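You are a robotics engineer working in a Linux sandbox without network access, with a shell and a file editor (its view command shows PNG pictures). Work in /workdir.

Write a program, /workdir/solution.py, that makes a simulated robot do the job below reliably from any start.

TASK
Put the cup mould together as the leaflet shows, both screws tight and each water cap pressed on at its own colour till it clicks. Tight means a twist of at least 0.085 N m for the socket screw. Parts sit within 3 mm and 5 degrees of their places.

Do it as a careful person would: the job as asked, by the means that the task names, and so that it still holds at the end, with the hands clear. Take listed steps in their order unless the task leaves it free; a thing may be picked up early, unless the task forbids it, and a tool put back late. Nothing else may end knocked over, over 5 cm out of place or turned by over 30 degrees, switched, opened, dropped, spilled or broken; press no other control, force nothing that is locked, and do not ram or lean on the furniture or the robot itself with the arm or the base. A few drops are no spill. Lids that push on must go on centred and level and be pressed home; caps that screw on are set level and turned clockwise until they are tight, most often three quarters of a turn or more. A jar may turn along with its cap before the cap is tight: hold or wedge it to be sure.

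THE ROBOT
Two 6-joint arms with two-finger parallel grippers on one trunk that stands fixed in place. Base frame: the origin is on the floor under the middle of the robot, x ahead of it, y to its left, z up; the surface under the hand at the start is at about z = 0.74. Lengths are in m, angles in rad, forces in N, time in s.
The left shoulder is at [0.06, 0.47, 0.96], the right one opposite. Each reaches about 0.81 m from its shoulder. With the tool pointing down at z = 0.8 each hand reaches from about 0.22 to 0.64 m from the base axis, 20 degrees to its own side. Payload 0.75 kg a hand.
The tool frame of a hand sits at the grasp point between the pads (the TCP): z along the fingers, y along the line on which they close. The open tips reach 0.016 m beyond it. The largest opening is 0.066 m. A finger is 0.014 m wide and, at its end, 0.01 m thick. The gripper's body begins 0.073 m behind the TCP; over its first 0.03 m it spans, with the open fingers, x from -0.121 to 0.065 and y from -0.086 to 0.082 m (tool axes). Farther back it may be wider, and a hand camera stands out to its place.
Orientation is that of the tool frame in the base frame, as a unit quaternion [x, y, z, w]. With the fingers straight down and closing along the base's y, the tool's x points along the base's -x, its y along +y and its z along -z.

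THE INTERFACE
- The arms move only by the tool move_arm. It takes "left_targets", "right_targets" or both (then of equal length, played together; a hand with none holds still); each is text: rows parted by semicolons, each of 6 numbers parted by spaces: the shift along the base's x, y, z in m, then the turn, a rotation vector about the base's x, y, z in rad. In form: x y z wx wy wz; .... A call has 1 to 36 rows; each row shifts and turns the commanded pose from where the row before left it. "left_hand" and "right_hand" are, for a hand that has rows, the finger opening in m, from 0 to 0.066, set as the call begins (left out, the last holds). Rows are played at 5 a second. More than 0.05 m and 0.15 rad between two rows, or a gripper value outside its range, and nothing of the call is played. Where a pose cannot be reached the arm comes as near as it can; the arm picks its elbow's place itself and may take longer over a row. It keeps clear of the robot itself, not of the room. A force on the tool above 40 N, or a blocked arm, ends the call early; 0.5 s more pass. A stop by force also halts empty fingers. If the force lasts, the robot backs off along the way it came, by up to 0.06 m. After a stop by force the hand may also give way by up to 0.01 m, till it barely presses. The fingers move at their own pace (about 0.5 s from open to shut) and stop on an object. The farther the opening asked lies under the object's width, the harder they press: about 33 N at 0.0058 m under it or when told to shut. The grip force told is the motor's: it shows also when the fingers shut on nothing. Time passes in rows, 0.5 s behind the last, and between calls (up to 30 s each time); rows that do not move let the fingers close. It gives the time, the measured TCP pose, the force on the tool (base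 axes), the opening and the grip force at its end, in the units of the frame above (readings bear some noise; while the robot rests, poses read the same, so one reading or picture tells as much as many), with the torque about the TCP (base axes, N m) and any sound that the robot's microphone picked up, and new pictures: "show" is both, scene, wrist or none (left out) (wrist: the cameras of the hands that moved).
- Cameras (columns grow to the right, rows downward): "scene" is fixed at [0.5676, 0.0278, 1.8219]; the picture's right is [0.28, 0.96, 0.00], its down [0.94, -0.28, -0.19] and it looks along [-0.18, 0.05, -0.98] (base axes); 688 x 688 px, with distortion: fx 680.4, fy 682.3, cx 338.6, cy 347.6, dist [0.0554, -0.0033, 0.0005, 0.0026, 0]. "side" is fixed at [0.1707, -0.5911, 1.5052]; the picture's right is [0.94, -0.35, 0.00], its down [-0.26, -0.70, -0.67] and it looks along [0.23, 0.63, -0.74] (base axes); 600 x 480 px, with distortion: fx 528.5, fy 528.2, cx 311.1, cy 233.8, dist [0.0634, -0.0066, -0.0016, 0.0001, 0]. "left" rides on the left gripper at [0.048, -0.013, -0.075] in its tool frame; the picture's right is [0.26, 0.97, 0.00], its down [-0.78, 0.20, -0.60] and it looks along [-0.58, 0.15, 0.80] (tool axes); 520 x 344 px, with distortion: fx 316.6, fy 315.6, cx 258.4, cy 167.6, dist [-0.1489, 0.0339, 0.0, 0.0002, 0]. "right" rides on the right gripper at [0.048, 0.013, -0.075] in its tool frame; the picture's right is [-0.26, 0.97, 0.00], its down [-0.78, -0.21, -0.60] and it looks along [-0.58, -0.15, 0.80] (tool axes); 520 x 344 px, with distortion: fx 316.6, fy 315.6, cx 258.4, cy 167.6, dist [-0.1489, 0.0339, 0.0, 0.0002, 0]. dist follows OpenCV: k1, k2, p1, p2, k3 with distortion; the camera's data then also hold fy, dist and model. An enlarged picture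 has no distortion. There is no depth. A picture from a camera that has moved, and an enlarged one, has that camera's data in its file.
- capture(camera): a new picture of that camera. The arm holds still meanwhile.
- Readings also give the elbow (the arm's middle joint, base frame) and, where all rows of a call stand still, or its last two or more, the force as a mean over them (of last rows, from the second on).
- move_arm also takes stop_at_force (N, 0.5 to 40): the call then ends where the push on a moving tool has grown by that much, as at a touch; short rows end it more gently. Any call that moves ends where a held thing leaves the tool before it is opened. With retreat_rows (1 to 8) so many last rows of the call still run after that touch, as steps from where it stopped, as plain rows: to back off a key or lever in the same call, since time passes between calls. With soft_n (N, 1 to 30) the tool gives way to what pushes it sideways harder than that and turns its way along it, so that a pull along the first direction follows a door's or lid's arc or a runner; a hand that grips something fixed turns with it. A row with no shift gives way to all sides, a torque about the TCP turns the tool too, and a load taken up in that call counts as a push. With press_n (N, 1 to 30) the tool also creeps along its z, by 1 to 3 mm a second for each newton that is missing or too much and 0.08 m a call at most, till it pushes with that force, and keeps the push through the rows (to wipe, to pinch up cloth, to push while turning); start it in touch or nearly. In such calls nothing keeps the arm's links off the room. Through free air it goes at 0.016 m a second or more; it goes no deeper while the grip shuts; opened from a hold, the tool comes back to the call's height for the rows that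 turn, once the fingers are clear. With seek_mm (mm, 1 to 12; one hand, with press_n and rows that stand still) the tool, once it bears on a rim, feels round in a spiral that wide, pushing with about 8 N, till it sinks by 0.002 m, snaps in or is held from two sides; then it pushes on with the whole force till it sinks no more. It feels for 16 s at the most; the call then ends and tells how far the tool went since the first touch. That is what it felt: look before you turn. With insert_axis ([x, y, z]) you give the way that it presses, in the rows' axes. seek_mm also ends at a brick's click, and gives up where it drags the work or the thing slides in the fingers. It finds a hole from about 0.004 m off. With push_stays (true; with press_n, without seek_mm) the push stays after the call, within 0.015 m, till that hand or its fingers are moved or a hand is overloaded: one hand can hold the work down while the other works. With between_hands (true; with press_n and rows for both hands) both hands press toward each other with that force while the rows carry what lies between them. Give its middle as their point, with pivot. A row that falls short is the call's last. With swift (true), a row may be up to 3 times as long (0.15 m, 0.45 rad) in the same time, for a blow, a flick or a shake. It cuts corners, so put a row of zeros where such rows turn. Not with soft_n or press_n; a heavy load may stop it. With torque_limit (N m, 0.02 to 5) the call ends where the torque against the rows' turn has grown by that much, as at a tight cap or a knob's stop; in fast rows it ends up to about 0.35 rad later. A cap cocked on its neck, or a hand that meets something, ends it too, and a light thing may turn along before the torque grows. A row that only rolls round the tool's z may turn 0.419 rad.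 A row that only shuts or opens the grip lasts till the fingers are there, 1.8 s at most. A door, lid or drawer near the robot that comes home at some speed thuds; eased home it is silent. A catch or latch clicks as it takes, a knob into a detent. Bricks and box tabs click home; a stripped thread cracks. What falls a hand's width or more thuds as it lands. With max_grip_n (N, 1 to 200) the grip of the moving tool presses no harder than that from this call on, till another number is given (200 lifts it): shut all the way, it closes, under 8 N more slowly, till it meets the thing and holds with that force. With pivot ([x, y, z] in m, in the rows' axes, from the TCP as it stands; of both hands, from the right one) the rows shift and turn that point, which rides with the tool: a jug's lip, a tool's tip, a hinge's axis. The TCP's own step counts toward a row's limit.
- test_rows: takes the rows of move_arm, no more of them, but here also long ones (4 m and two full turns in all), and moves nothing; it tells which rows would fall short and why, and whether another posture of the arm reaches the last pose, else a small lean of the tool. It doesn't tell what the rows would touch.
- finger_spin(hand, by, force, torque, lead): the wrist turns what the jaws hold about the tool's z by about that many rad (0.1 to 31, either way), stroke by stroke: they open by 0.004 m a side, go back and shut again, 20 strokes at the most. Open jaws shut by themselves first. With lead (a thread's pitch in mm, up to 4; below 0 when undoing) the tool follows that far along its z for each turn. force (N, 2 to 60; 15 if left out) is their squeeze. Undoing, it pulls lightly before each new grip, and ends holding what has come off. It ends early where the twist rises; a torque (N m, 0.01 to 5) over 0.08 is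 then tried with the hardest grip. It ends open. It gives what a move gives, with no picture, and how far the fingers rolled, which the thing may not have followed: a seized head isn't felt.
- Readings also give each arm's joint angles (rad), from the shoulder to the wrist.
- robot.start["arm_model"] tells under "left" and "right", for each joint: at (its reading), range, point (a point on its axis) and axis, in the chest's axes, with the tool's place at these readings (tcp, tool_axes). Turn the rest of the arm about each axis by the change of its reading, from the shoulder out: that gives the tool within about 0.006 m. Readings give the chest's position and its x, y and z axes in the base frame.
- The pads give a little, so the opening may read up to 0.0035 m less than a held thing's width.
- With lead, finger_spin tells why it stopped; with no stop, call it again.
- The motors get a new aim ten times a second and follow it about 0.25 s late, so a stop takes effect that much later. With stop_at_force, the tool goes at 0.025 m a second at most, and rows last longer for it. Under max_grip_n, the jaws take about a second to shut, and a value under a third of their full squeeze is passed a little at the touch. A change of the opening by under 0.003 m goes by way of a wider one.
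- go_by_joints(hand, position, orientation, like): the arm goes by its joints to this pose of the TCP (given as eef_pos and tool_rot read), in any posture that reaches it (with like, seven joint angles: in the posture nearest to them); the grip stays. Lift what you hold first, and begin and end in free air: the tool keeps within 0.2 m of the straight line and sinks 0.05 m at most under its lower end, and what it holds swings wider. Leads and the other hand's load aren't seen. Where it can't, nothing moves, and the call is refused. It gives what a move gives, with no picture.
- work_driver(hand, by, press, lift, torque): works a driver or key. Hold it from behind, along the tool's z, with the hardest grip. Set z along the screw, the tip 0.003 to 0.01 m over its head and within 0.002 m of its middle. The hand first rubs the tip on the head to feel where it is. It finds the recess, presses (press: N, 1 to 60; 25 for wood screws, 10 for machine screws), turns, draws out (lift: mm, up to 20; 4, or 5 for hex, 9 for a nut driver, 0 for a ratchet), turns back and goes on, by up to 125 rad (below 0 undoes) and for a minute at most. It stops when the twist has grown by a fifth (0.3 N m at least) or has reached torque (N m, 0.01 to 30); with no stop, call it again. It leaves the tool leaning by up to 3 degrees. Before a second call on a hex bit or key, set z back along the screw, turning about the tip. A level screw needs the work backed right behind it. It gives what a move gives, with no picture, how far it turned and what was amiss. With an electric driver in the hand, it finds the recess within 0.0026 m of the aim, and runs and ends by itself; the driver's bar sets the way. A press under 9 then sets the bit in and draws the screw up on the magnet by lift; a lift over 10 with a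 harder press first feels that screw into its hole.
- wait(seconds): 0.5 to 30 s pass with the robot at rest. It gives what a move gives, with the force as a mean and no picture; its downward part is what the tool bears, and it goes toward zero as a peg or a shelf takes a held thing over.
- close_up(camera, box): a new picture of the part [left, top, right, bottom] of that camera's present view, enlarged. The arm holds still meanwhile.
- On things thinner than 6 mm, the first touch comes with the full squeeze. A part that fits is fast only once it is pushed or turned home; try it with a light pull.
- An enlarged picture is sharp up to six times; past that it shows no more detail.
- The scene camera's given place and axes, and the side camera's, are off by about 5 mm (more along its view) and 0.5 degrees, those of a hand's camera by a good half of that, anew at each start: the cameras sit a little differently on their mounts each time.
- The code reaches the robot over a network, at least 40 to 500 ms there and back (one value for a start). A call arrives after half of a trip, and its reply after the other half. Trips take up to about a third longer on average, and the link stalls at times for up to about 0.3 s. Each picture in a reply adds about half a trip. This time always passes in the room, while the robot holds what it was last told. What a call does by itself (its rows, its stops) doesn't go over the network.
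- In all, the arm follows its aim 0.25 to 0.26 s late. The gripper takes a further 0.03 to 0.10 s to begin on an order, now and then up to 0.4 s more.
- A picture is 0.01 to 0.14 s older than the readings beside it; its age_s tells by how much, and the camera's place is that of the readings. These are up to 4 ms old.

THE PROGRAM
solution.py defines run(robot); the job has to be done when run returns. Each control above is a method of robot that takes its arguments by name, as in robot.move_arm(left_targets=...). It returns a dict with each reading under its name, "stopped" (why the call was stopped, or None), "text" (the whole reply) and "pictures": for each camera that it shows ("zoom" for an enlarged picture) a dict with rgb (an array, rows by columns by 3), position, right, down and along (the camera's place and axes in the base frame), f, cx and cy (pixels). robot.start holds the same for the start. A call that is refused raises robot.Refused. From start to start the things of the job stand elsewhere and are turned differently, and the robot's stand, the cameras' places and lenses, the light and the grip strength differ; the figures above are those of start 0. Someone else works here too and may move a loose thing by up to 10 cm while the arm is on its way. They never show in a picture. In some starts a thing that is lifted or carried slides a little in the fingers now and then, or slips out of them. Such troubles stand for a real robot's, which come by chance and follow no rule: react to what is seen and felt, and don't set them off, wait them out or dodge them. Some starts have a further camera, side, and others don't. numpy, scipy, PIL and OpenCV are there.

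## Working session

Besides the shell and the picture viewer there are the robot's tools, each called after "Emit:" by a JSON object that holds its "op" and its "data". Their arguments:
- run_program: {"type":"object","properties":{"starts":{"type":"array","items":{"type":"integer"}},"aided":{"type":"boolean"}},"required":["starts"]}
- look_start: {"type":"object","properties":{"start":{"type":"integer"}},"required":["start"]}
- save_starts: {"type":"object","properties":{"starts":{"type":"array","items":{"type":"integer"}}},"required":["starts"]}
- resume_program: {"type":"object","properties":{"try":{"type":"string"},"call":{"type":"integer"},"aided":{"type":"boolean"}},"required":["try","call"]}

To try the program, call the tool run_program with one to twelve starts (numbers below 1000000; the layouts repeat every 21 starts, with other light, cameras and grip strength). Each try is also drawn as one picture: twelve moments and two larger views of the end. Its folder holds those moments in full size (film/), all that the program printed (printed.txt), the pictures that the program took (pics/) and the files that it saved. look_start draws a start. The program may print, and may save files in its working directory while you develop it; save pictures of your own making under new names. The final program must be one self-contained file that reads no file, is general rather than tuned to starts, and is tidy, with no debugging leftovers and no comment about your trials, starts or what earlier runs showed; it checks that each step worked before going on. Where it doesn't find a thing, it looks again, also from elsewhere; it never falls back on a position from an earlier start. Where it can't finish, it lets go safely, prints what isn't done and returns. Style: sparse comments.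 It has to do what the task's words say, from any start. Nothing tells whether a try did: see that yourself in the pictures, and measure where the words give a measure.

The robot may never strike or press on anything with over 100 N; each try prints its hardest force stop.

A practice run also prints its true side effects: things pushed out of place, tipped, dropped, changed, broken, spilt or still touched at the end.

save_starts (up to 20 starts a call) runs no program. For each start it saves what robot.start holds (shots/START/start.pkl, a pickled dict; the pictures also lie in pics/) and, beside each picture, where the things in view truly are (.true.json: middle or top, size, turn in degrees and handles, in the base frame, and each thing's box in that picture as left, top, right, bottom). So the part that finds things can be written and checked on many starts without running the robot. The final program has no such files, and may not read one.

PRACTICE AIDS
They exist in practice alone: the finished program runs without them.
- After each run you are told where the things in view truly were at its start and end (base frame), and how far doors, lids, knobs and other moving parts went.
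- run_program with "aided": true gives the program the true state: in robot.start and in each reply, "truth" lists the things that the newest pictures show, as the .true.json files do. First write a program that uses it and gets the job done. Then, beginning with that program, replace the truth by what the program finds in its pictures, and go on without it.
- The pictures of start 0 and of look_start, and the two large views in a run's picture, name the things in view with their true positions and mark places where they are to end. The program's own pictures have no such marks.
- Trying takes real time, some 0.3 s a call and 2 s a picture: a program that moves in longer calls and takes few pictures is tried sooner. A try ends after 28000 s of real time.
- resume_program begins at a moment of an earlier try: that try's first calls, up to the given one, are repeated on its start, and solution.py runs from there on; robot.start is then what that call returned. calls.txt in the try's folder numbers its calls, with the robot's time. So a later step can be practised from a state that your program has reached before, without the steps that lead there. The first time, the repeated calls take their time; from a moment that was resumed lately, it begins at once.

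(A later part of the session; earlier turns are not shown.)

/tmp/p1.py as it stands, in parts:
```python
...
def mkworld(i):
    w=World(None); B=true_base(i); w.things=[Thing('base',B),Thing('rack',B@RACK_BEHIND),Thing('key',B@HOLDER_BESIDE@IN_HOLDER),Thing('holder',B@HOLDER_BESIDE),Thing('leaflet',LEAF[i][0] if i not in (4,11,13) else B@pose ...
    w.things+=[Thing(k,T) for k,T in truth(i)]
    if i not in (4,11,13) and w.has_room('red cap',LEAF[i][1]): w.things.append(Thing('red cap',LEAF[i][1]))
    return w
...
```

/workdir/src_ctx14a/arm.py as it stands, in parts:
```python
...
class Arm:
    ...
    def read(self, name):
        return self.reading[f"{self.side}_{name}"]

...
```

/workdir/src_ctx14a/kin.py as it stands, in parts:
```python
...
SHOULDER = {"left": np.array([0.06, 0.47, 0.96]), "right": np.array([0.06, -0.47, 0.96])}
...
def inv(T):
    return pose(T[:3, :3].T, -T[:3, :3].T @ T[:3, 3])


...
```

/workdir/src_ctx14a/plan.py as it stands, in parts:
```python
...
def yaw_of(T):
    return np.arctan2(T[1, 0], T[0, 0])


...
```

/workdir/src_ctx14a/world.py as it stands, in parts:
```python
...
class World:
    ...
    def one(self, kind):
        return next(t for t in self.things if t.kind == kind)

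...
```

```bash
cd /workdir; export OMP_NUM_THREADS=1 OPENBLAS_NUM_THREADS=1; cat > dev/t2.py <<'E'
exec(open('dev/p1.py').read().split("if __name__")[0])
for i in range(21):
    w=mkworld(i); B=w.one('base').T
    print(i,B[:2,3].round(3),round(np.degrees(yaw_of(B))),[((inv(B)@t.T)[:3,3]*1e3).round().tolist() for t in w.things if t.kind=='screw'], [t.T[:2,3].round(3).tolist() for t in w.things if t.kind=='screw'], SHOULDER)
E
timeout 200 python3 dev/t2.py | cut -c1-170
```

```text
0 [0.46 0.03] -90 [[-19.0, 118.0, 0.0], [17.0, 90.0, 0.0]] [[0.578, 0.049], [0.55, 0.013]] {'left': array([0.06, 0.47, 0.96]), 'right': array([ 0.06, -0.47,  0.96])}
1 [ 0.46 -0.02] -90 [[58.0, 200.0, 0.0], [223.0, 81.0, 0.0]] [[0.66, -0.078], [0.541, -0.243]] {'left': array([0.06, 0.47, 0.96]), 'right': array([ 0.06, -0.47,  0.96])}
2 [ 0.41 -0.07] -90 [[170.0, 31.0, 0.0], [213.0, 89.0, 0.0]] [[0.441, -0.24], [0.499, -0.283]] {'left': array([0.06, 0.47, 0.96]), 'right': array([ 0.06, -0.47,  0.96])}
3 [ 0.46 -0.02] -90 [[-19.0, 93.0, 0.0], [90.0, 89.0, 0.0]] [[0.553, -0.001], [0.549, -0.11]] {'left': array([0.06, 0.47, 0.96]), 'right': array([ 0.06, -0.47,  0.96])}
4 [ 0.46 -0.02] -90 [[36.0, 84.0, 0.0], [123.0, 96.0, 0.0]] [[0.544, -0.056], [0.556, -0.143]] {'left': array([0.06, 0.47, 0.96]), 'right': array([ 0.06, -0.47,  0.96])}
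5 [0.51 0.18] -90 [[170.0, 102.0, 0.0], [206.0, 42.0, 0.0]] [[0.612, 0.01], [0.552, -0.026]] {'left': array([0.06, 0.47, 0.96]), 'right': array([ 0.06, -0.47,  0.96])}
6 [0.46 0.08] -90 [[-26.0, 90.0, 0.0], [16.0, 181.0, 0.0]] [[0.55, 0.106], [0.641, 0.064]] {'left': array([0.06, 0.47, 0.96]), 'right': array([ 0.06, -0.47,  0.96])}
7 [ 0.41 -0.02] -90 [[85.0, 154.0, 8.0], [187.0, 87.0, 0.0]] [[0.564, -0.105], [0.497, -0.207]] {'left': array([0.06, 0.47, 0.96]), 'right': array([ 0.06, -0.47,  0.96])}
8 [0.51 0.03] -90 [[93.0, 90.0, 0.0], [33.0, 71.0, 0.0]] [[0.6, -0.063], [0.581, -0.003]] {'left': array([0.06, 0.47, 0.96]), 'right': array([ 0.06, -0.47,  0.96])}
9 [0.46 0.03] -90 [[106.0, 196.0, 0.0], [219.0, 25.0, 0.0]] [[0.656, -0.076], [0.485, -0.189]] {'left': array([0.06, 0.47, 0.96]), 'right': array([ 0.06, -0.47,  0.96])}
10 [ 0.46 -0.12] -90 [[-73.0, 94.0, 0.0], [103.0, 85.0, 0.0]] [[0.554, -0.047], [0.545, -0.223]] {'left': array([0.06, 0.47, 0.96]), 'right': array([ 0.06, -0.47,  0.96])
11 [0.46 0.08] -90 [[188.0, 170.0, 0.0], [88.0, 90.0, 0.0]] [[0.63, -0.108], [0.55, -0.008]] {'left': array([0.06, 0.47, 0.96]), 'right': array([ 0.06, -0.47,  0.96])}
12 [ 0.46 -0.02] -90 [[40.0, 202.0, 0.0], [103.0, 111.0, 0.0]] [[0.662, -0.06], [0.571, -0.123]] {'left': array([0.06, 0.47, 0.96]), 'right': array([ 0.06, -0.47,  0.96])
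13 [0.51 0.13] -90 [[-22.0, 166.0, 0.0], [162.0, 124.0, 0.0]] [[0.676, 0.152], [0.634, -0.032]] {'left': array([0.06, 0.47, 0.96]), 'right': array([ 0.06, -0.47,  0.96])}
14 [ 0.46 -0.02] -90 [[156.0, 121.0, 0.0], [116.0, 196.0, 0.0]] [[0.581, -0.176], [0.656, -0.136]] {'left': array([0.06, 0.47, 0.96]), 'right': array([ 0.06, -0.47,  0.96
15 [ 0.46 -0.02] -90 [[76.0, 116.0, 0.0], [84.0, 77.0, 0.0]] [[0.576, -0.096], [0.537, -0.104]] {'left': array([0.06, 0.47, 0.96]), 'right': array([ 0.06, -0.47,  0.96])}
16 [0.46 0.03] -90 [[8.0, 158.0, 0.0], [-7.0, 93.0, 0.0]] [[0.618, 0.022], [0.553, 0.037]] {'left': array([0.06, 0.47, 0.96]), 'right': array([ 0.06, -0.47,  0.96])}
17 [0.46 0.03] -90 [[-74.0, 80.0, 0.0], [208.0, 88.0, 0.0]] [[0.54, 0.104], [0.548, -0.178]] {'left': array([0.06, 0.47, 0.96]), 'right': array([ 0.06, -0.47,  0.96])}
18 [0.51 0.13] -90 [[-57.0, 91.0, 0.0], [38.0, 109.0, 0.0]] [[0.601, 0.187], [0.619, 0.092]] {'left': array([0.06, 0.47, 0.96]), 'right': array([ 0.06, -0.47,  0.96])}
19 [0.46 0.03] -90 [[78.0, 197.0, 0.0], [86.0, 84.0, 0.0]] [[0.657, -0.048], [0.544, -0.056]] {'left': array([0.06, 0.47, 0.96]), 'right': array([ 0.06, -0.47,  0.96])}
[ctx9] key 80x16x20 r3.75, len 108, foot 4, hex AF4.85; socket countersunk 6.6, AF5.2, depth 3.6; heading = truth yaw mod 60. dev/ed.py has sub/between helpers
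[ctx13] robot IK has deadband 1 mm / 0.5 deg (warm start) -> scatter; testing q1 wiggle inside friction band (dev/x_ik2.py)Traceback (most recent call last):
  File "/workdir/dev/t2.py", line 3, in <module>
    w=mkworld(i); B=w.one('base').T
  File "<string>", line 6, in mkworld
  File "<string>", line 89, in true_base
ValueError: max() iterable argument is empty
```

View /workdir/shots/16/pics/000_scene.png

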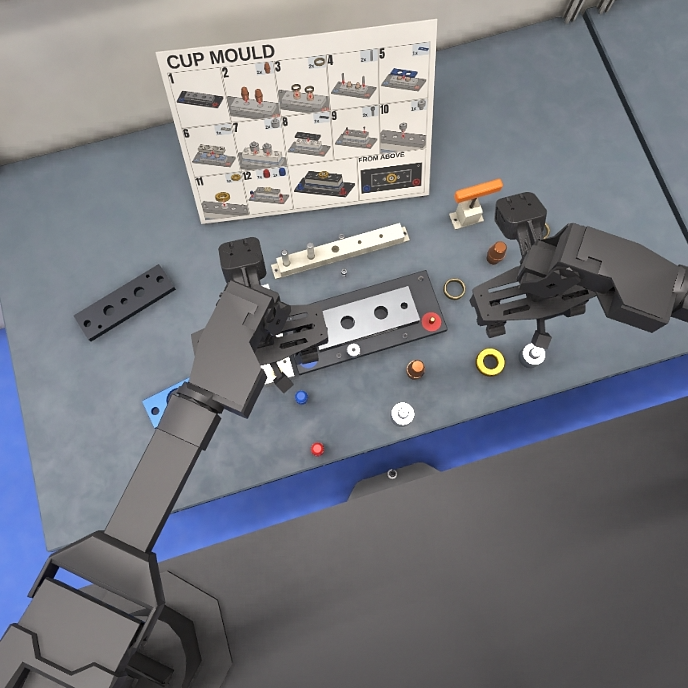

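```bash
cd /workdir; for r in 026_start37 027_start37 028_start37 029_start58 029_start79; do echo "=== $r"; grep -n -m1 "^.*screw \(left\|right\)" runs/$r/log.txt; n=$(grep -n -m1 "screw \(left\|right\)" runs/$r/log.txt | cut -d: -f1); sed -n "$((n)),$((n+26))p" runs/$r/log.txt | grep -v locate | cut -c1-200; done
```

```text
=== 026_start37
=== 027_start37
=== 028_start37
=== 029_start58
531:[456 p121 888s 826r 102c] screw left 22.0 [(np.float64(1.0), np.float64(-1.18), 0.024, 0.055, 0.036, 0.0), (np.float64(1.5), np.float64(0.79), 0.024, 0.055, 0.025, 0.0)] [0.5584 0.0368 0.74  ] [0.4481 0.0865 0.81  ] True
[456 p121 888s 826r 102c] screw left 22.0 [(np.float64(1.0), np.float64(-1.18), 0.024, 0.055, 0.036, 0.0), (np.float64(1.5), np.float64(0.79), 0.024, 0.055, 0.025, 0.0)] [0.5584 0.0368 0.74  ] [0.4481
[458 p122 894s 830r 103c]    seen screw 0.59 [ 0.5 -0.1 -0. ]
[460 p123 897s 833r 103c]    seen screw 0.64 [-0.2 -0.2 -0. ]
[460 p123 897s 833r 103c]    room 4.0 4.0 [0. 0. 0.]
[465 p123 905s 837r 104c]    at grasp [ 0.5  0.   0.7  1.3 -1.7  6.8]
[466 p123 906s 838r 104c]    gripped 0.0076 28.0 [ 0.9  0.1  1.8  2.9 -3.5  3.7]
[467 p123 911s 841r 104c]    lifted 0.0075 [13.9, -10.5, 0.3]
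[468 p124 911s 842r 104c]    wide 0.5 0.72 [ 0.4 -0.5  0.8 -7.  -4.  -0. ]
[468 p124 911s 842r 104c]    in hand 0.72 [0.8  0.18 0.85] [ 0.06 -0.46 -0.  ]
[470 p125 915s 846r 104c]    in hand 0.71 [1.3  0.19 0.62] [ 0.07 -0.99  0.  ]
[470 p125 915s 846r 105c]    top 0.9 [-0.    0.05]
[471 p125 917s 850r 106c]    posts 72 [array([-0.27,  0.03,  0.13]), array([ 0.04, -0.28,  0.11])]
[471 p125 917s 850r 107c]    barred [-0.92  0.26  0.98  0.01  0.01] [ 1.44  0.59  0.92 -1.68  0.7 ] 1.0 1.02 -0.011 0.012
[471 p125 917s 850r 107c]    barred [-0.92  0.26  0.98  0.01  0.01] [ 1.44  0.59  0.92 -1.68  0.7 ] 1.0 1.16 -0.002 0.012
[475 p127 932s 863r 107c]    target 0.89 [ 0.11  1.53 -0.07]
[475 p127 932s 863r 107c]    barred [ 1.44  0.59  0.93 -1.68  0.7 ] [0.45 0.51 0.92 1.41 0.9 ] 1.0 0.49 -0.014 0.012
[475 p127 932s 863r 108c]    barred [ 1.44  0.59  0.93 -1.68  0.7 ] [0.45 0.51 0.92 1.41 0.9 ] 1.0 0.37 -0.013 0.012
[475 p127 932s 864r 108c]    barred [ 1.44  0.59  0.93 -1.68  0.7 ] [0.45 0.51 0.92 1.41 0.9 ] 1.0 0.22 0.003 0.012
[475 p127 932s 864r 108c]    barred [ 1.44  0.59  0.93 -1.68  0.7 ] [0.45 0.51 0.92 1.41 0.9 ] 0.86 0.12 0.05 0.012
[479 p129 944s 874r 108c]    target 0.95 [ 0.02 -0.11 -0.28]
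[479 p129 944s 876r 110c]    load 0.42 0.54 [ -0.06   0.23  -0.17  21.91 -13.93  -0.06]
[479 p129 944s 876r 110c]    load 0.42 0.47 [ 0.34 -0.11 -1.54  3.55  8.39 -0.05]
=== 029_start79
514:[431 p122 934s 831r 115c] screw left 22.0 [(np.float64(0.9), np.float64(-1.17), 0.024, 0.055, 0.036, 0.0), (np.float64(1.5), np.float64(0.79), 0.024, 0.055, 0.025, 0.0)] [0.5472 0.0421 0.74  ] [0.4363 0.0903 0.81  ] True
[431 p122 934s 831r 115c] screw left 22.0 [(np.float64(0.9), np.float64(-1.17), 0.024, 0.055, 0.036, 0.0), (np.float64(1.5), np.float64(0.79), 0.024, 0.055, 0.025, 0.0)] [0.5472 0.0421 0.74  ] [0.4363
[433 p123 940s 834r 116c]    seen screw 0.59 [ 0.5 -0.3 -0. ]
[435 p124 942s 836r 116c]    seen screw 0.59 [-0.2 -0.2 -0. ]
[435 p124 942s 836r 116c]    room 4.0 4.0 [0. 0. 0.]
[440 p124 952s 840r 116c]    at grasp [-0.6  0.3 -0.6  2.  -0.4  3.1]
[441 p124 954s 841r 116c]    gripped 0.0084 29.7 [-0.6  0.3 -0.6  2.  -0.4  3.1]
[442 p124 958s 843r 116c]    lifted 0.0084 [1.6, -1.9, -3.6]
[443 p125 958s 844r 117c]    wide 0.69 0.7 [ 0.3 -0.6  0.1 -1.8 -0.5  0. ]
[443 p125 958s 844r 117c]    in hand 0.69 [0.72 0.   0.14] [-0.02 -0.11  0.  ]
[445 p126 962s 848r 117c]    wide 0.54 0.59 [ 1.3 -1.3 -1.8 -2.3 -2.2  0. ]
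[445 p126 962s 848r 117c]    in hand 0.54 [ 1.24 -0.01 -0.2 ] [-0.02 -0.48 -0.  ]
[445 p126 962s 848r 117c]    top 0.85 [0.03 0.32]
[446 p126 965s 850r 118c]    posts 64 [array([-0.27,  0.03,  0.13]), array([ 0.04, -0.28,  0.11])]
[446 p126 965s 850r 118c]    barred [-0.92  0.26  0.98 -0.01  0.01] [ 1.46  0.59  0.92 -1.68  0.7 ] 1.0 1.02 -0.012 0.012
[446 p126 965s 850r 118c]    barred [-0.92  0.26  0.98 -0.01  0.01] [ 1.46  0.59  0.92 -1.68  0.7 ] 1.0 1.17 -0.001 0.012
[450 p128 979s 861r 119c]    target 0.91 [0.22 1.51 0.16]
[450 p128 979s 861r 119c]    barred [ 1.46  0.58  0.93 -1.68  0.7 ] [0.46 0.51 0.92 1.42 0.9 ] 1.0 0.5 -0.014 0.012
[450 p128 979s 862r 119c]    barred [ 1.46  0.58  0.93 -1.68  0.7 ] [0.46 0.51 0.92 1.42 0.9 ] 1.0 0.38 -0.013 0.012
[450 p128 979s 862r 119c]    barred [ 1.46  0.58  0.93 -1.68  0.7 ] [0.46 0.51 0.92 1.42 0.9 ] 1.0 0.23 0.001 0.012
[450 p128 979s 862r 119c]    barred [ 1.46  0.58  0.93 -1.68  0.7 ] [0.46 0.51 0.92 1.42 0.9 ] 0.88 0.12 0.05 0.012
[454 p130 992s 873r 119c]    target 0.98 [-0.27  0.17  0.52]
[454 p130 992s 874r 120c]    load 0.46 0.6 [  0.47   0.65   0.87  37.16 -48.44   0.64]sed: -e expression #1, char 5: invalid usage of line address 0
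sed: -e expression #1, char 5: invalid usage of line address 0
sed: -e expression #1, char 5: invalid usage of line address 0
```

```bash
cd /workdir; ls runs/028_start37 runs/027_start37 runs/026_start37; for r in 029_start58 029_start79 029_start60; do echo "=== $r"; grep -n "screw \(left\|right\)\|TROUBLE\|NOTE\|sunk\|time for" runs/$r/log.txt | cut -c1-260 | head -24; done
```

```text
runs/026_start37:
calls.txt
film
film.png
ik.pkl
log.txt
pics
printed.txt
solution.py

runs/027_start37:
calls.txt
film
film.png
ik.pkl
log.txt
pics
printed.txt
solution.py

runs/028_start37:
calls.txt
film
film.png
ik.pkl
log.txt
pics
printed.txt
solution.py
=== 029_start58
95:[33 p18 97s 174r 36c]    time for screw {7: inf, 6: inf, 5: inf, 4: inf, 3: inf, 2: inf, 1: inf, 0: inf}
195:[139 p44 311s 367r 53c] NOTE slow fit ring 3
346:[289 p82 579s 556r 73c] NOTE slow fit stripper 3
531:[456 p121 888s 826r 102c] screw left 22.0 [(np.float64(1.0), np.float64(-1.18), 0.024, 0.055, 0.036, 0.0), (np.float64(1.5), np.float64(0.79), 0.024, 0.055, 0.025, 0.0)] [0.5584 0.0368 0.74  ] [0.4481 0.0865 0.81  ] True
585:[510 p137 999s 971r 116c] NOTE pecks screw runner 2
593:[517 p138 1019s 1006r 118c] screw left 42.0 [(np.float64(11.8), np.float64(-0.39), 0.016, 0.055, 0.036, 0.0), (np.float64(1.6), np.float64(-1.44), 0.019, 0.055, 0.025, 0.0)] [0.6225 0.0215 0.74  ] [0.48 0.34 0.74] False
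600:[535 p140 1050s 1020r 119c]    sunk [ -0.2  -0.3  -3.1   4.4 -16.2  21.9] [-0.8, -0.1, 2.9]
602:[536 p140 1051s 1021r 119c] TROUBLE the fingers missed the screw
618:[558 p154 1104s 1112r 154c] NOTE examined screw False 0.35 [0.622  0.0305 0.7428] [0.14 0.99 0.1 ]
621:[558 p154 1104s 1112r 155c] TROUBLE no way to reach the screw
637:[579 p168 1167s 1187r 184c] NOTE examined screw False 0.39 [0.6229 0.0323 0.7434] [0.01 0.99 0.14]
640:[579 p168 1167s 1188r 185c] TROUBLE no way to reach the screw
656:[600 p182 1229s 1265r 217c] NOTE examined screw False 0.34 [0.6217 0.0329 0.7432] [0.13 0.98 0.12]
659:[600 p182 1229s 1265r 218c] TROUBLE no way to reach the screw
675:[620 p196 1290s 1327r 239c] NOTE examined screw False 0.44 [0.6227 0.0311 0.7443] [0.   0.99 0.11]
678:[620 p196 1290s 1327r 239c] TROUBLE no way to reach the screw
694:[640 p210 1342s 1402r 268c] NOTE examined screw False 0.38 [0.6237 0.0324 0.7443] [0.   0.99 0.11]
697:[640 p210 1342s 1402r 269c] TROUBLE no way to reach the screw
713:[660 p224 1399s 1468r 300c] NOTE examined screw False 0.35 [0.6227 0.0326 0.7443] [0.   0.99 0.11]
716:[660 p224 1399s 1468r 301c] TROUBLE no way to reach the screw
732:[680 p238 1455s 1519r 316c] NOTE examined screw False 0.42 [0.6227 0.0318 0.7443] [0.   0.99 0.11]
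735:[680 p238 1455s 1519r 316c] TROUBLE no way to reach the screw
751:[700 p252 1501s 1573r 344c] NOTE examined screw False 0.39 [0.622  0.0321 0.7443] [0.14 0.98 0.11]
754:[700 p252 1501s 1573r 344c] TROUBLE no way to reach the screw
=== 029_start79
102:[35 p20 110s 170r 38c]    time for screw {7: inf, 6: inf, 5: inf, 4: inf, 3: inf, 2: inf, 1: inf, 0: inf}
176:[118 p39 292s 297r 50c] TROUBLE the right arm was stopped: stopped in row 13 (right hand): the held thing left the tool; the commanded pose is now the measured one
189:[131 p46 326s 349r 64c] NOTE examined ring True 0.73 [ 0.4512 -0.1308  0.745 ] [0. 0. 1.]
514:[431 p122 934s 831r 115c] screw left 22.0 [(np.float64(0.9), np.float64(-1.17), 0.024, 0.055, 0.036, 0.0), (np.float64(1.5), np.float64(0.79), 0.024, 0.055, 0.025, 0.0)] [0.5472 0.0421 0.74  ] [0.4363 0.0903 0.81  ] True
582:[500 p142 1078s 1050r 130c] NOTE pecks screw runner 3
589:[508 p143 1105s 1092r 133c] screw left 42.0 [(np.float64(11.5), np.float64(-0.38), 0.016, 0.055, 0.036, 0.0), (np.float64(1.5), np.float64(-1.04), 0.019, 0.055, 0.025, 0.0)] [0.6117 0.0273 0.74  ] [0.5  0.46 0.74] False
596:[525 p145 1136s 1108r 134c]    sunk [-0.2  2.  -5.7  4.7 12.9 -7.9] [1.0, -2.4, 1.6]
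602:[529 p146 1144s 1115r 134c] TROUBLE the left arm was stopped: stopped in row 4 (left hand): the held thing left the tool; the commanded pose is now the measured one
623:[554 p163 1205s 1198r 163c] NOTE examined screw True 0.48 [ 0.542  -0.0004  0.7443] [-0.12 -0.99  0.11]
626:[554 p163 1205s 1199r 163c] TROUBLE no way to reach the screw
645:[578 p179 1269s 1274r 189c] NOTE examined screw True 0.48 [ 0.5421 -0.0014  0.7443] [-0.12 -0.99  0.11]
648:[578 p179 1269s 1276r 189c] TROUBLE no way to reach the screw
667:[602 p195 1330s 1340r 211c] NOTE examined screw True 0.46 [ 0.5421 -0.0014  0.7443] [-0.12 -0.99  0.11]
670:[602 p195 1330s 1340r 212c] TROUBLE no way to reach the screw
689:[626 p211 1392s 1407r 235c] NOTE examined screw True 0.46 [ 0.5421 -0.0014  0.7443] [-0.12 -0.99  0.11]
692:[626 p211 1392s 1408r 235c] TROUBLE no way to reach the screw
711:[650 p227 1452s 1470r 256c] NOTE examined screw True 0.48 [ 0.5418 -0.0005  0.7443] [-0.2  -0.97  0.11]
714:[650 p227 1452s 1471r 256c] screw right 48.0 [(np.float64(46.9), np.float64(-0.13), 0.016, 0.055, 0.036, 0.0), (np.float64(1.8), np.float64(-0.77), 0.024, 0.055, 0.025, 0.0)] [0.5442 0.0112 0.7429] [ 0.42 -0.22  0.74] False
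723:[669 p229 1497s 1524r 258c] NOTE not settled [  9.4  -3.9   9.2  21.  -23.9 -61. ]
732:[681 p229 1518s 1574r 258c] TROUBLE the right arm was stopped: stopped in row 4 (right hand): the force on the tool passed its limit at 48 N (the readings are from after the stop); the commanded pose is now the measured one
751:[706 p245 1579s 1626r 276c] NOTE examined screw True 0.51 [ 0.5418 -0.0005  0.7443] [-0.2  -0.97  0.11]
754:[706 p245 1579s 1627r 277c] screw right 48.0 [(np.float64(49.8), np.float64(-0.13), 0.016, 0.055, 0.036, 0.0), (np.float64(4.8), np.float64(-0.77), 0.024, 0.055, 0.025, 0.0)] [0.5442 0.0112 0.7429] [ 0.42 -0.22  0.74] False
765:[727 p247 1626s 1675r 279c] NOTE not settled [ 10.8  -7.1   7.2  17.3 -21.5 -66.8]
779:[745 p247 1659s 1732r 279c] TROUBLE the right arm was stopped: stopped in row 4 (right hand): the force on the tool passed its limit at 44 N (the readings are from after the stop); the commanded pose is now the measured one
=== 029_start60
100:[36 p21 104s 168r 39c]    time for screw {7: 13, 6: 15, 5: 15, 4: 16, 3: 16, 2: 16, 1: 16, 0: 13}
306:[240 p73 492s 489r 69c] TROUBLE the stripper is not where it was
520:[434 p117 869s 783r 101c] screw left 29.0 [(np.float64(12.7), np.float64(-1.04), 0.016, 0.055, 0.036, 0.0), (np.float64(1.5), np.float64(0.92), 0.024, 0.055, 0.025, 0.0)] [0.6081 0.0934 0.74  ] [0.5163 0.0741 0.81  ] True
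527:[452 p119 901s 800r 102c] TROUBLE the left arm was stopped: stopped in row 3 (left hand): the force on the tool passed its limit at 51 N (the readings are from after the stop); the commanded pose is now the measured one
538:[466 p126 933s 826r 108c] NOTE examined screw True 0.49 [0.6083 0.0942 0.752 ] [0. 0. 1.]
541:[466 p126 933s 827r 110c] screw left 8.0 [(np.float64(0.4), np.float64(-0.52), 0.024, 0.055, 0.036, 0.0), (np.float64(1.5), np.float64(1.05), 0.024, 0.055, 0.025, 0.0)] [0.5901 0.1885 0.74  ] [0.482 0.188 0.81 ] True
585:[517 p142 1036s 922r 121c] NOTE pecks screw runner 2
592:[524 p143 1055s 954r 122c] screw left 22.0 [(np.float64(12.6), np.float64(-0.78), 0.016, 0.055, 0.036, 0.0), (np.float64(1.5), np.float64(0.92), 0.024, 0.055, 0.025, 0.0)] [0.6083 0.0942 0.74  ] [0.5163 0.0741 0.81  ] True
598:[542 p145 1081s 970r 123c] NOTE not settled [ -0.4   0.5   1.9 -16.1 -21.    8.5]
600:[560 p145 1107s 987r 124c] TROUBLE the left arm was stopped: stopped in row 4 (left hand): the force on the tool passed its limit at 40 N (the readings are from after the stop); the commanded pose is now the measured one
610:[574 p152 1139s 1019r 131c] NOTE examined screw True 0.45 [0.6089 0.095  0.752 ] [0. 0. 1.]
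613:[574 p152 1139s 1019r 131c] screw left 22.0 [(np.float64(21.5), np.float64(-0.84), 0.016, 0.055, 0.036, 0.0), (np.float64(4.5), np.float64(0.92), 0.024, 0.055, 0.025, 0.0)] [0.6089 0.095  0.74  ] [0.5163 0.0741 0.81  ] True
619:[597 p154 1180s 1044r 133c] NOTE not settled [  2.1  -1.7   4.3 -14.9 -34.4   6. ]
621:[613 p154 1205s 1057r 133c] TROUBLE the left arm was stopped: stopped in row 5 (left hand): the force on the tool passed its limit at 41 N (the readings are from after the stop); the commanded pose is now the measured one
631:[627 p161 1238s 1085r 142c] NOTE examined screw True 0.49 [0.6093 0.0937 0.752 ] [0. 0. 1.]
634:[627 p161 1238s 1085r 142c] screw left 29.0 [(np.float64(16.5), np.float64(-1.1), 0.016, 0.055, 0.036, 0.0), (np.float64(10.5), np.float64(0.92), 0.024, 0.055, 0.025, 0.0)] [0.6093 0.0937 0.74  ] [0.5163 0.0741 0.81  ] True
641:[648 p163 1278s 1106r 143c] TROUBLE the left arm was stopped: stopped in row 3 (left hand): the force on the tool passed its limit at 47 N (the readings are from after the stop); the commanded pose is now the measured one
651:[661 p170 1310s 1146r 154c] NOTE examined screw True 0.6 [0.6102 0.0921 0.752 ] [0. 0. 1.]
654:[661 p170 1310s 1147r 155c] screw left 22.0 [(np.float64(28.8), np.float64(-0.91), 0.016, 0.055, 0.036, 0.0), (np.float64(13.5), np.float64(0.92), 0.024, 0.055, 0.025, 0.0)] [0.6102 0.0921 0.74  ] [0.5163 0.0741 0.81  ] True
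661:[672 p172 1337s 1164r 156c] TROUBLE the left arm was stopped: stopped in row 3 (left hand): the force on the tool passed its limit at 41 N (the readings are from after the stop); the commanded pose is now the measured one
671:[686 p179 1373s 1197r 168c] NOTE examined screw True 0.44 [0.6091 0.0953 0.752 ] [0. 0. 1.]
674:[686 p179 1373s 1198r 168c] screw left 29.0 [(np.float64(25.2), np.float64(-0.97), 0.016, 0.055, 0.036, 0.0), (np.float64(7.5), np.float64(0.92), 0.024, 0.055, 0.025, 0.0)] [0.6091 0.0953 0.74  ] [0.5163 0.0741 0.81  ] True
680:[704 p181 1406s 1216r 169c] NOTE not settled [  0.5  -2.    2.9  -1.2 -26.8  20.3]
683:[722 p181 1436s 1236r 169c] TROUBLE the fingers missed the screw
```

```bash
cd /workdir; cat dev/x_nip.py; for r in 026_start37 027_start37 028_start37; do echo "== $r"; grep -v locate runs/$r/log.txt | tail -n 32 | cut -c1-170; done
```

```text
def nipple(job):
    world = job.world
    base = world.one("base").T
    best = (np.inf,)
    for s, arm in product((1, -1), job.arms):
        p = apply(base, (s * NIPPLE[0] * MM, NIPPLE[1] * MM, 0))
        for yaw in np.radians(np.arange(0, 360, 10)):
            Ts = np.array([pose(tool_rot(yaw + d), p + (0.014 + 0.0153) * UP) for d in (0, -0.5)])
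            c = strain(arm, np.array([Ts, raised(Ts, 0.06)])).max() + crowding(Room(world.bodies()), apply_each(raised(Ts, 0.012), hand_points(arm.side, 0.022, 14)).reshape(-1, 3)) if arm.reaches(Ts).all() else np.inf
            best = min(best, (c, arm, p, yaw), key=first)
    c, arm, p, yaw = best
    log("NOTE nipple", c, arm.side, p, yaw)

    def at(tip, x, d=0):
        R = tool_rot(yaw + d)
        return pose(R, p + (tip + 0.0153) * UP - R[:, 0] * x)

    def roll(tag, angle, n, **k):
        q0 = arm.q
        try:
            arm.play([arm.aim @ pose(rz(angle * (i + 1) / n)) for i in range(n)] + [arm.aim @ pose(rz(angle))] * 3, **k)
            s = "ran"
        except Stop as e:
            s = str(e)[-40:]
        log("  roll", tag, k, s, ((arm.q - q0) * 1e3).round(), arm.read("wrist_torque"), arm.read("contact_force"), arm.width, arm.read("gripper_force"),
            "lag", round((ik(arm.side, arm.aim) - arm.q)[5] * 1e3, 1))

    job.travel(arm, arm.way_up(at(0.05, 0)), 0.022)
    for tip, x in ((0.0145, 0.0005), (0.0222, 0.001)):
        for k in [{}, "open", {}] + [{"torque_limit": l} for l in (0.04, 0.06, 0.08, 0.1, 0.12, 0.15, 0.19)] + [{"max_grip_n": 12}, {"max_grip_n": 200}, "spin"]:
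            arm.line(at(0.034, x), 0.005)
            if k in ({}, "spin"):
                job.sight(arm)
            arm.line(at(tip + 0.002, x), 0.004)
            arm.settle(at(tip, x), p + 0.025 * UP, np.array([0.0006, 0.0006, 0.0006, 0.02, 0.02, 0.05]), 6)
            e = (inv(arm.tool()) @ np.r_[p + 0.025 * UP, 1])[:3] * 1e3
            if k == "open":
                roll("open", 0.4, 8)
            elif k == "spin":
                arm.relax()
                for a in (dict(torque=0.1, lead=0.01), dict(torque=0.2, lead=0.01), dict(lead=0.01)):
                    try:
                        arm.call(job.robot.finger_spin, hand=arm.side, by=1.0, force=60, **a)
                        log("  spin", a, arm.reading["stopped"], {k: v for k, v in arm.reading.items() if not k.startswith(("left", "right", "chest", "text", "pic"))})
                    except job.robot.Refused as r:
                        log("  refused", r)
                arm.lose_aim()
            else:
                arm.play([fk(arm.side, arm.q + arm.sag(arm.q))] * 2, 0, **({"max_grip_n": k["max_grip_n"]} if "max_grip_n" in k else {}))
                arm.set_fingers(0)
                roll(f"tip {tip} at {e.round(1)}", 0.4, 8, **k)
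            arm.set_fingers(0.022)
            arm.line(raised(arm.tool(), 0.02), 0.01, free=False)
    arm.go(arm.way_up(arm.tool())[1:])


def run(robot):
    LOGFILE.append(open("log.txt", "w"))
    robot = Counted(robot)
    try:
        job = Job(robot)
        WORLD.append(job.world)
        job.clear_view()
        job.world.find_parts(*job.world.find_fixtures("scene"))
        for arm in job.arms:
            job.calibrate(arm)
        nipple(job)
        key = job.world.one("key")
        for turn in (0, 0.9):
            job.look_round(key.T[:3, 3] + 0.04 * UP, turn)
    except Exception:
        traceback.print_exc(file=LOGFILE[0])
        NOTES.append(traceback.format_exc()[-300:])
    LOGFILE[0].close()
    print("\n".join(NOTES[-20:]))
== 026_start37
== 027_start37
== 028_start37
```

```bash
cd /workdir; sed -n 593,603p runs/029_start58/log.txt | cut -c1-200; sed -n 589,603p runs/029_start79/log.txt | cut -c1-200; cat dev/y1.py; tail -n 40 runs/029_start79/printed.txt | cut -c1-200 | head -20; grep -n "^5[12][0-9]" runs/029_start79/calls.txt | cut -c1-200 | head -24
```

```text
[517 p138 1019s 1006r 118c] screw left 42.0 [(np.float64(11.8), np.float64(-0.39), 0.016, 0.055, 0.036, 0.0), (np.float64(1.6), np.float64(-1.44), 0.019, 0.055, 0.025, 0.0)] [0.6225 0.0215 0.74  ] [0.
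[519 p139 1025s 1009r 118c]    locate 171 0.92 [ 1.1  0.5  0.9  0.1 -0.6 -0. ] 3.7
[519 p139 1025s 1009r 118c]    seen screw 0.57 [-1.6  0.2 -0. ]
[521 p140 1028s 1011r 119c]    locate 236 0.94 [ 0.5 -0.4 -0.4  0.6  1.9 -1.7] 3.7
[521 p140 1028s 1011r 119c]    seen screw 0.5 [1.4 0.1 0. ]
[521 p140 1028s 1011r 119c]    room 1.2 4.0 [ 3.1 -0.2  2.7]
[533 p140 1048s 1019r 119c]    at grasp [  0.7   0.2   0.    1.6 -16.3  18.6]
[535 p140 1050s 1020r 119c]    sunk [ -0.2  -0.3  -3.1   4.4 -16.2  21.9] [-0.8, -0.1, 2.9]
[536 p140 1051s 1021r 119c]    gripped 0.0001 21.6 [ -1.6  -0.4  -6.4   8.5 -10.3  15.7]
[536 p140 1051s 1021r 119c] TROUBLE the fingers missed the screw
[540 p141 1060s 1026r 119c]    locate 575 0.82 [-0.8 -1.8  0.7  6.5 -2.   1. ] 3.6
[508 p143 1105s 1092r 133c] screw left 42.0 [(np.float64(11.5), np.float64(-0.38), 0.016, 0.055, 0.036, 0.0), (np.float64(1.5), np.float64(-1.04), 0.019, 0.055, 0.025, 0.0)] [0.6117 0.0273 0.74  ] [0.
[510 p144 1111s 1095r 133c]    locate 151 0.92 [ 0.9  1.  -0.5  0.5  0.3 -1. ] 3.7
[510 p144 1111s 1095r 133c]    seen screw 0.44 [-1.7  0.4 -0. ]
[512 p145 1114s 1097r 134c]    locate 220 0.92 [ 1.   0.4  0.5 -0.   0.  -2.3] 3.7
[512 p145 1114s 1097r 134c]    seen screw 0.46 [-0.7  0.2 -0. ]
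[512 p145 1114s 1098r 134c]    room 0.8 3.4 [ 2.8 -1.1  2.7]
[523 p145 1133s 1107r 134c]    at grasp [ 0.2  0.5  0.1 -0.8 13.  -9. ]
[525 p145 1136s 1108r 134c]    sunk [-0.2  2.  -5.7  4.7 12.9 -7.9] [1.0, -2.4, 1.6]
[526 p145 1137s 1109r 134c]    gripped 0.0086 28.7 [ 0.4  2.1 -5.3  5.6  9.  -8.6]
[527 p145 1142s 1112r 134c]    lifted 0.0086 [-0.5, 0.5, -2.6]
[528 p146 1142s 1113r 134c]    wide 0.34 0.5 [   2.8   -1.5    0.3  -59.6 -139.    -0.1]
[528 p146 1142s 1113r 134c]    in hand 0.5 [ 6.57 -0.32 -0.62] [-0.11 -8.67  0.01]
[529 p146 1144s 1115r 134c]       TEXT heard: thud | stopped in row 4 (left hand): the held thing left the tool; the commanded pose is now the measured one
[529 p146 1144s 1115r 134c] TROUBLE the left arm was stopped: stopped in row 4 (left hand): the held thing left the tool; the commanded pose is now the measured one
[532 p147 1148s 1119r 135c]    locate 551 0.86 [-0.2 -0.5  0.8  3.3 -1.9  1.7] 3.6
import sys
exec(open('dev/sn.py').read())
def overlay(run,p,S,scale=2):
    v,s=snapview(run,p,S); w=snapworld(s); im=cv2.resize(v.rgb,None,fx=scale,fy=scale,interpolation=cv2.INTER_CUBIC)
    a=snaparm(s); a.locate(v,w.bodies(w.one('leaflet')),doubt=0.001)
    return v,s,w,a,im
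if __name__=='__main__':
    run=sys.argv[1]; S=snaps(run); ims=[]
    for p in map(int,sys.argv[2:]):
        ims.append(cv2.resize(pic(run,p)[0],None,fx=1.5,fy=1.5,interpolation=cv2.INTER_CUBIC))
    show(ims,2)
Gave up: no way to reach the screw. Not done: fitting the screw, fitting the bush, fitting the collar, fitting the red cap, fitting the blue cap, tightening the screws.
[727 p247 1626s 1675r 279c] NOTE not settled [ 10.8  -7.1   7.2  17.3 -21.5 -66.8]
[745 p247 1659s 1732r 279c] TROUBLE the right arm was stopped: stopped in row 4 (right hand): the force on the tool passed its limit at 44
[770 p263 1726s 1799r 305c] NOTE examined screw True 0.47 [ 0.5421 -0.0004  0.7443] [-0.12 -0.99  0.11]
[770 p263 1726s 1800r 305c] TROUBLE no way to reach the screw
[795 p279 1790s 1855r 329c] NOTE examined screw True 0.45 [ 0.5422 -0.0004  0.7443] [-0.12 -0.99  0.11]
[795 p279 1790s 1856r 330c] TROUBLE no way to reach the screw
[820 p295 1852s 1914r 352c] NOTE examined screw True 0.45 [ 0.5418 -0.0005  0.7443] [-0.14 -0.98  0.11]
[820 p295 1852s 1915r 352c] TROUBLE no way to reach the screw
[820 p295 1852s 1915r 352c] NOTE gave up: no way to reach the screw
[822 p295 1865s 1921r 352c] NOTE end
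510:510 1111.1 s capture
511:511 1114.0 s move_arm
512:512 1114.2 s capture
513:513 1116.9 s move_arm
514:514 1118.2 s move_arm
515:515 1119.5 s move_arm
516:516 1120.5 s move_arm
517:517 1121.8 s move_arm
518:518 1124.0 s move_arm
519:519 1126.1 s move_arm
520:520 1128.0 s move_arm
521:521 1129.7 s move_arm
522:522 1131.6 s move_arm
523:523 1133.3 s move_arm
524:524 1134.8 s move_arm
525:525 1136.1 s move_arm
526:526 1137.4 s move_arm
527:527 1142.1 s move_arm
528:528 1142.3 s capture
529:529 1144.2 s move_arm
```

```bash
cd /workdir; export OMP_NUM_THREADS=1 OPENBLAS_NUM_THREADS=1; timeout 100 python3 dev/y1.py 029_start79 144 145 146 147
```

```text
(no output)
```

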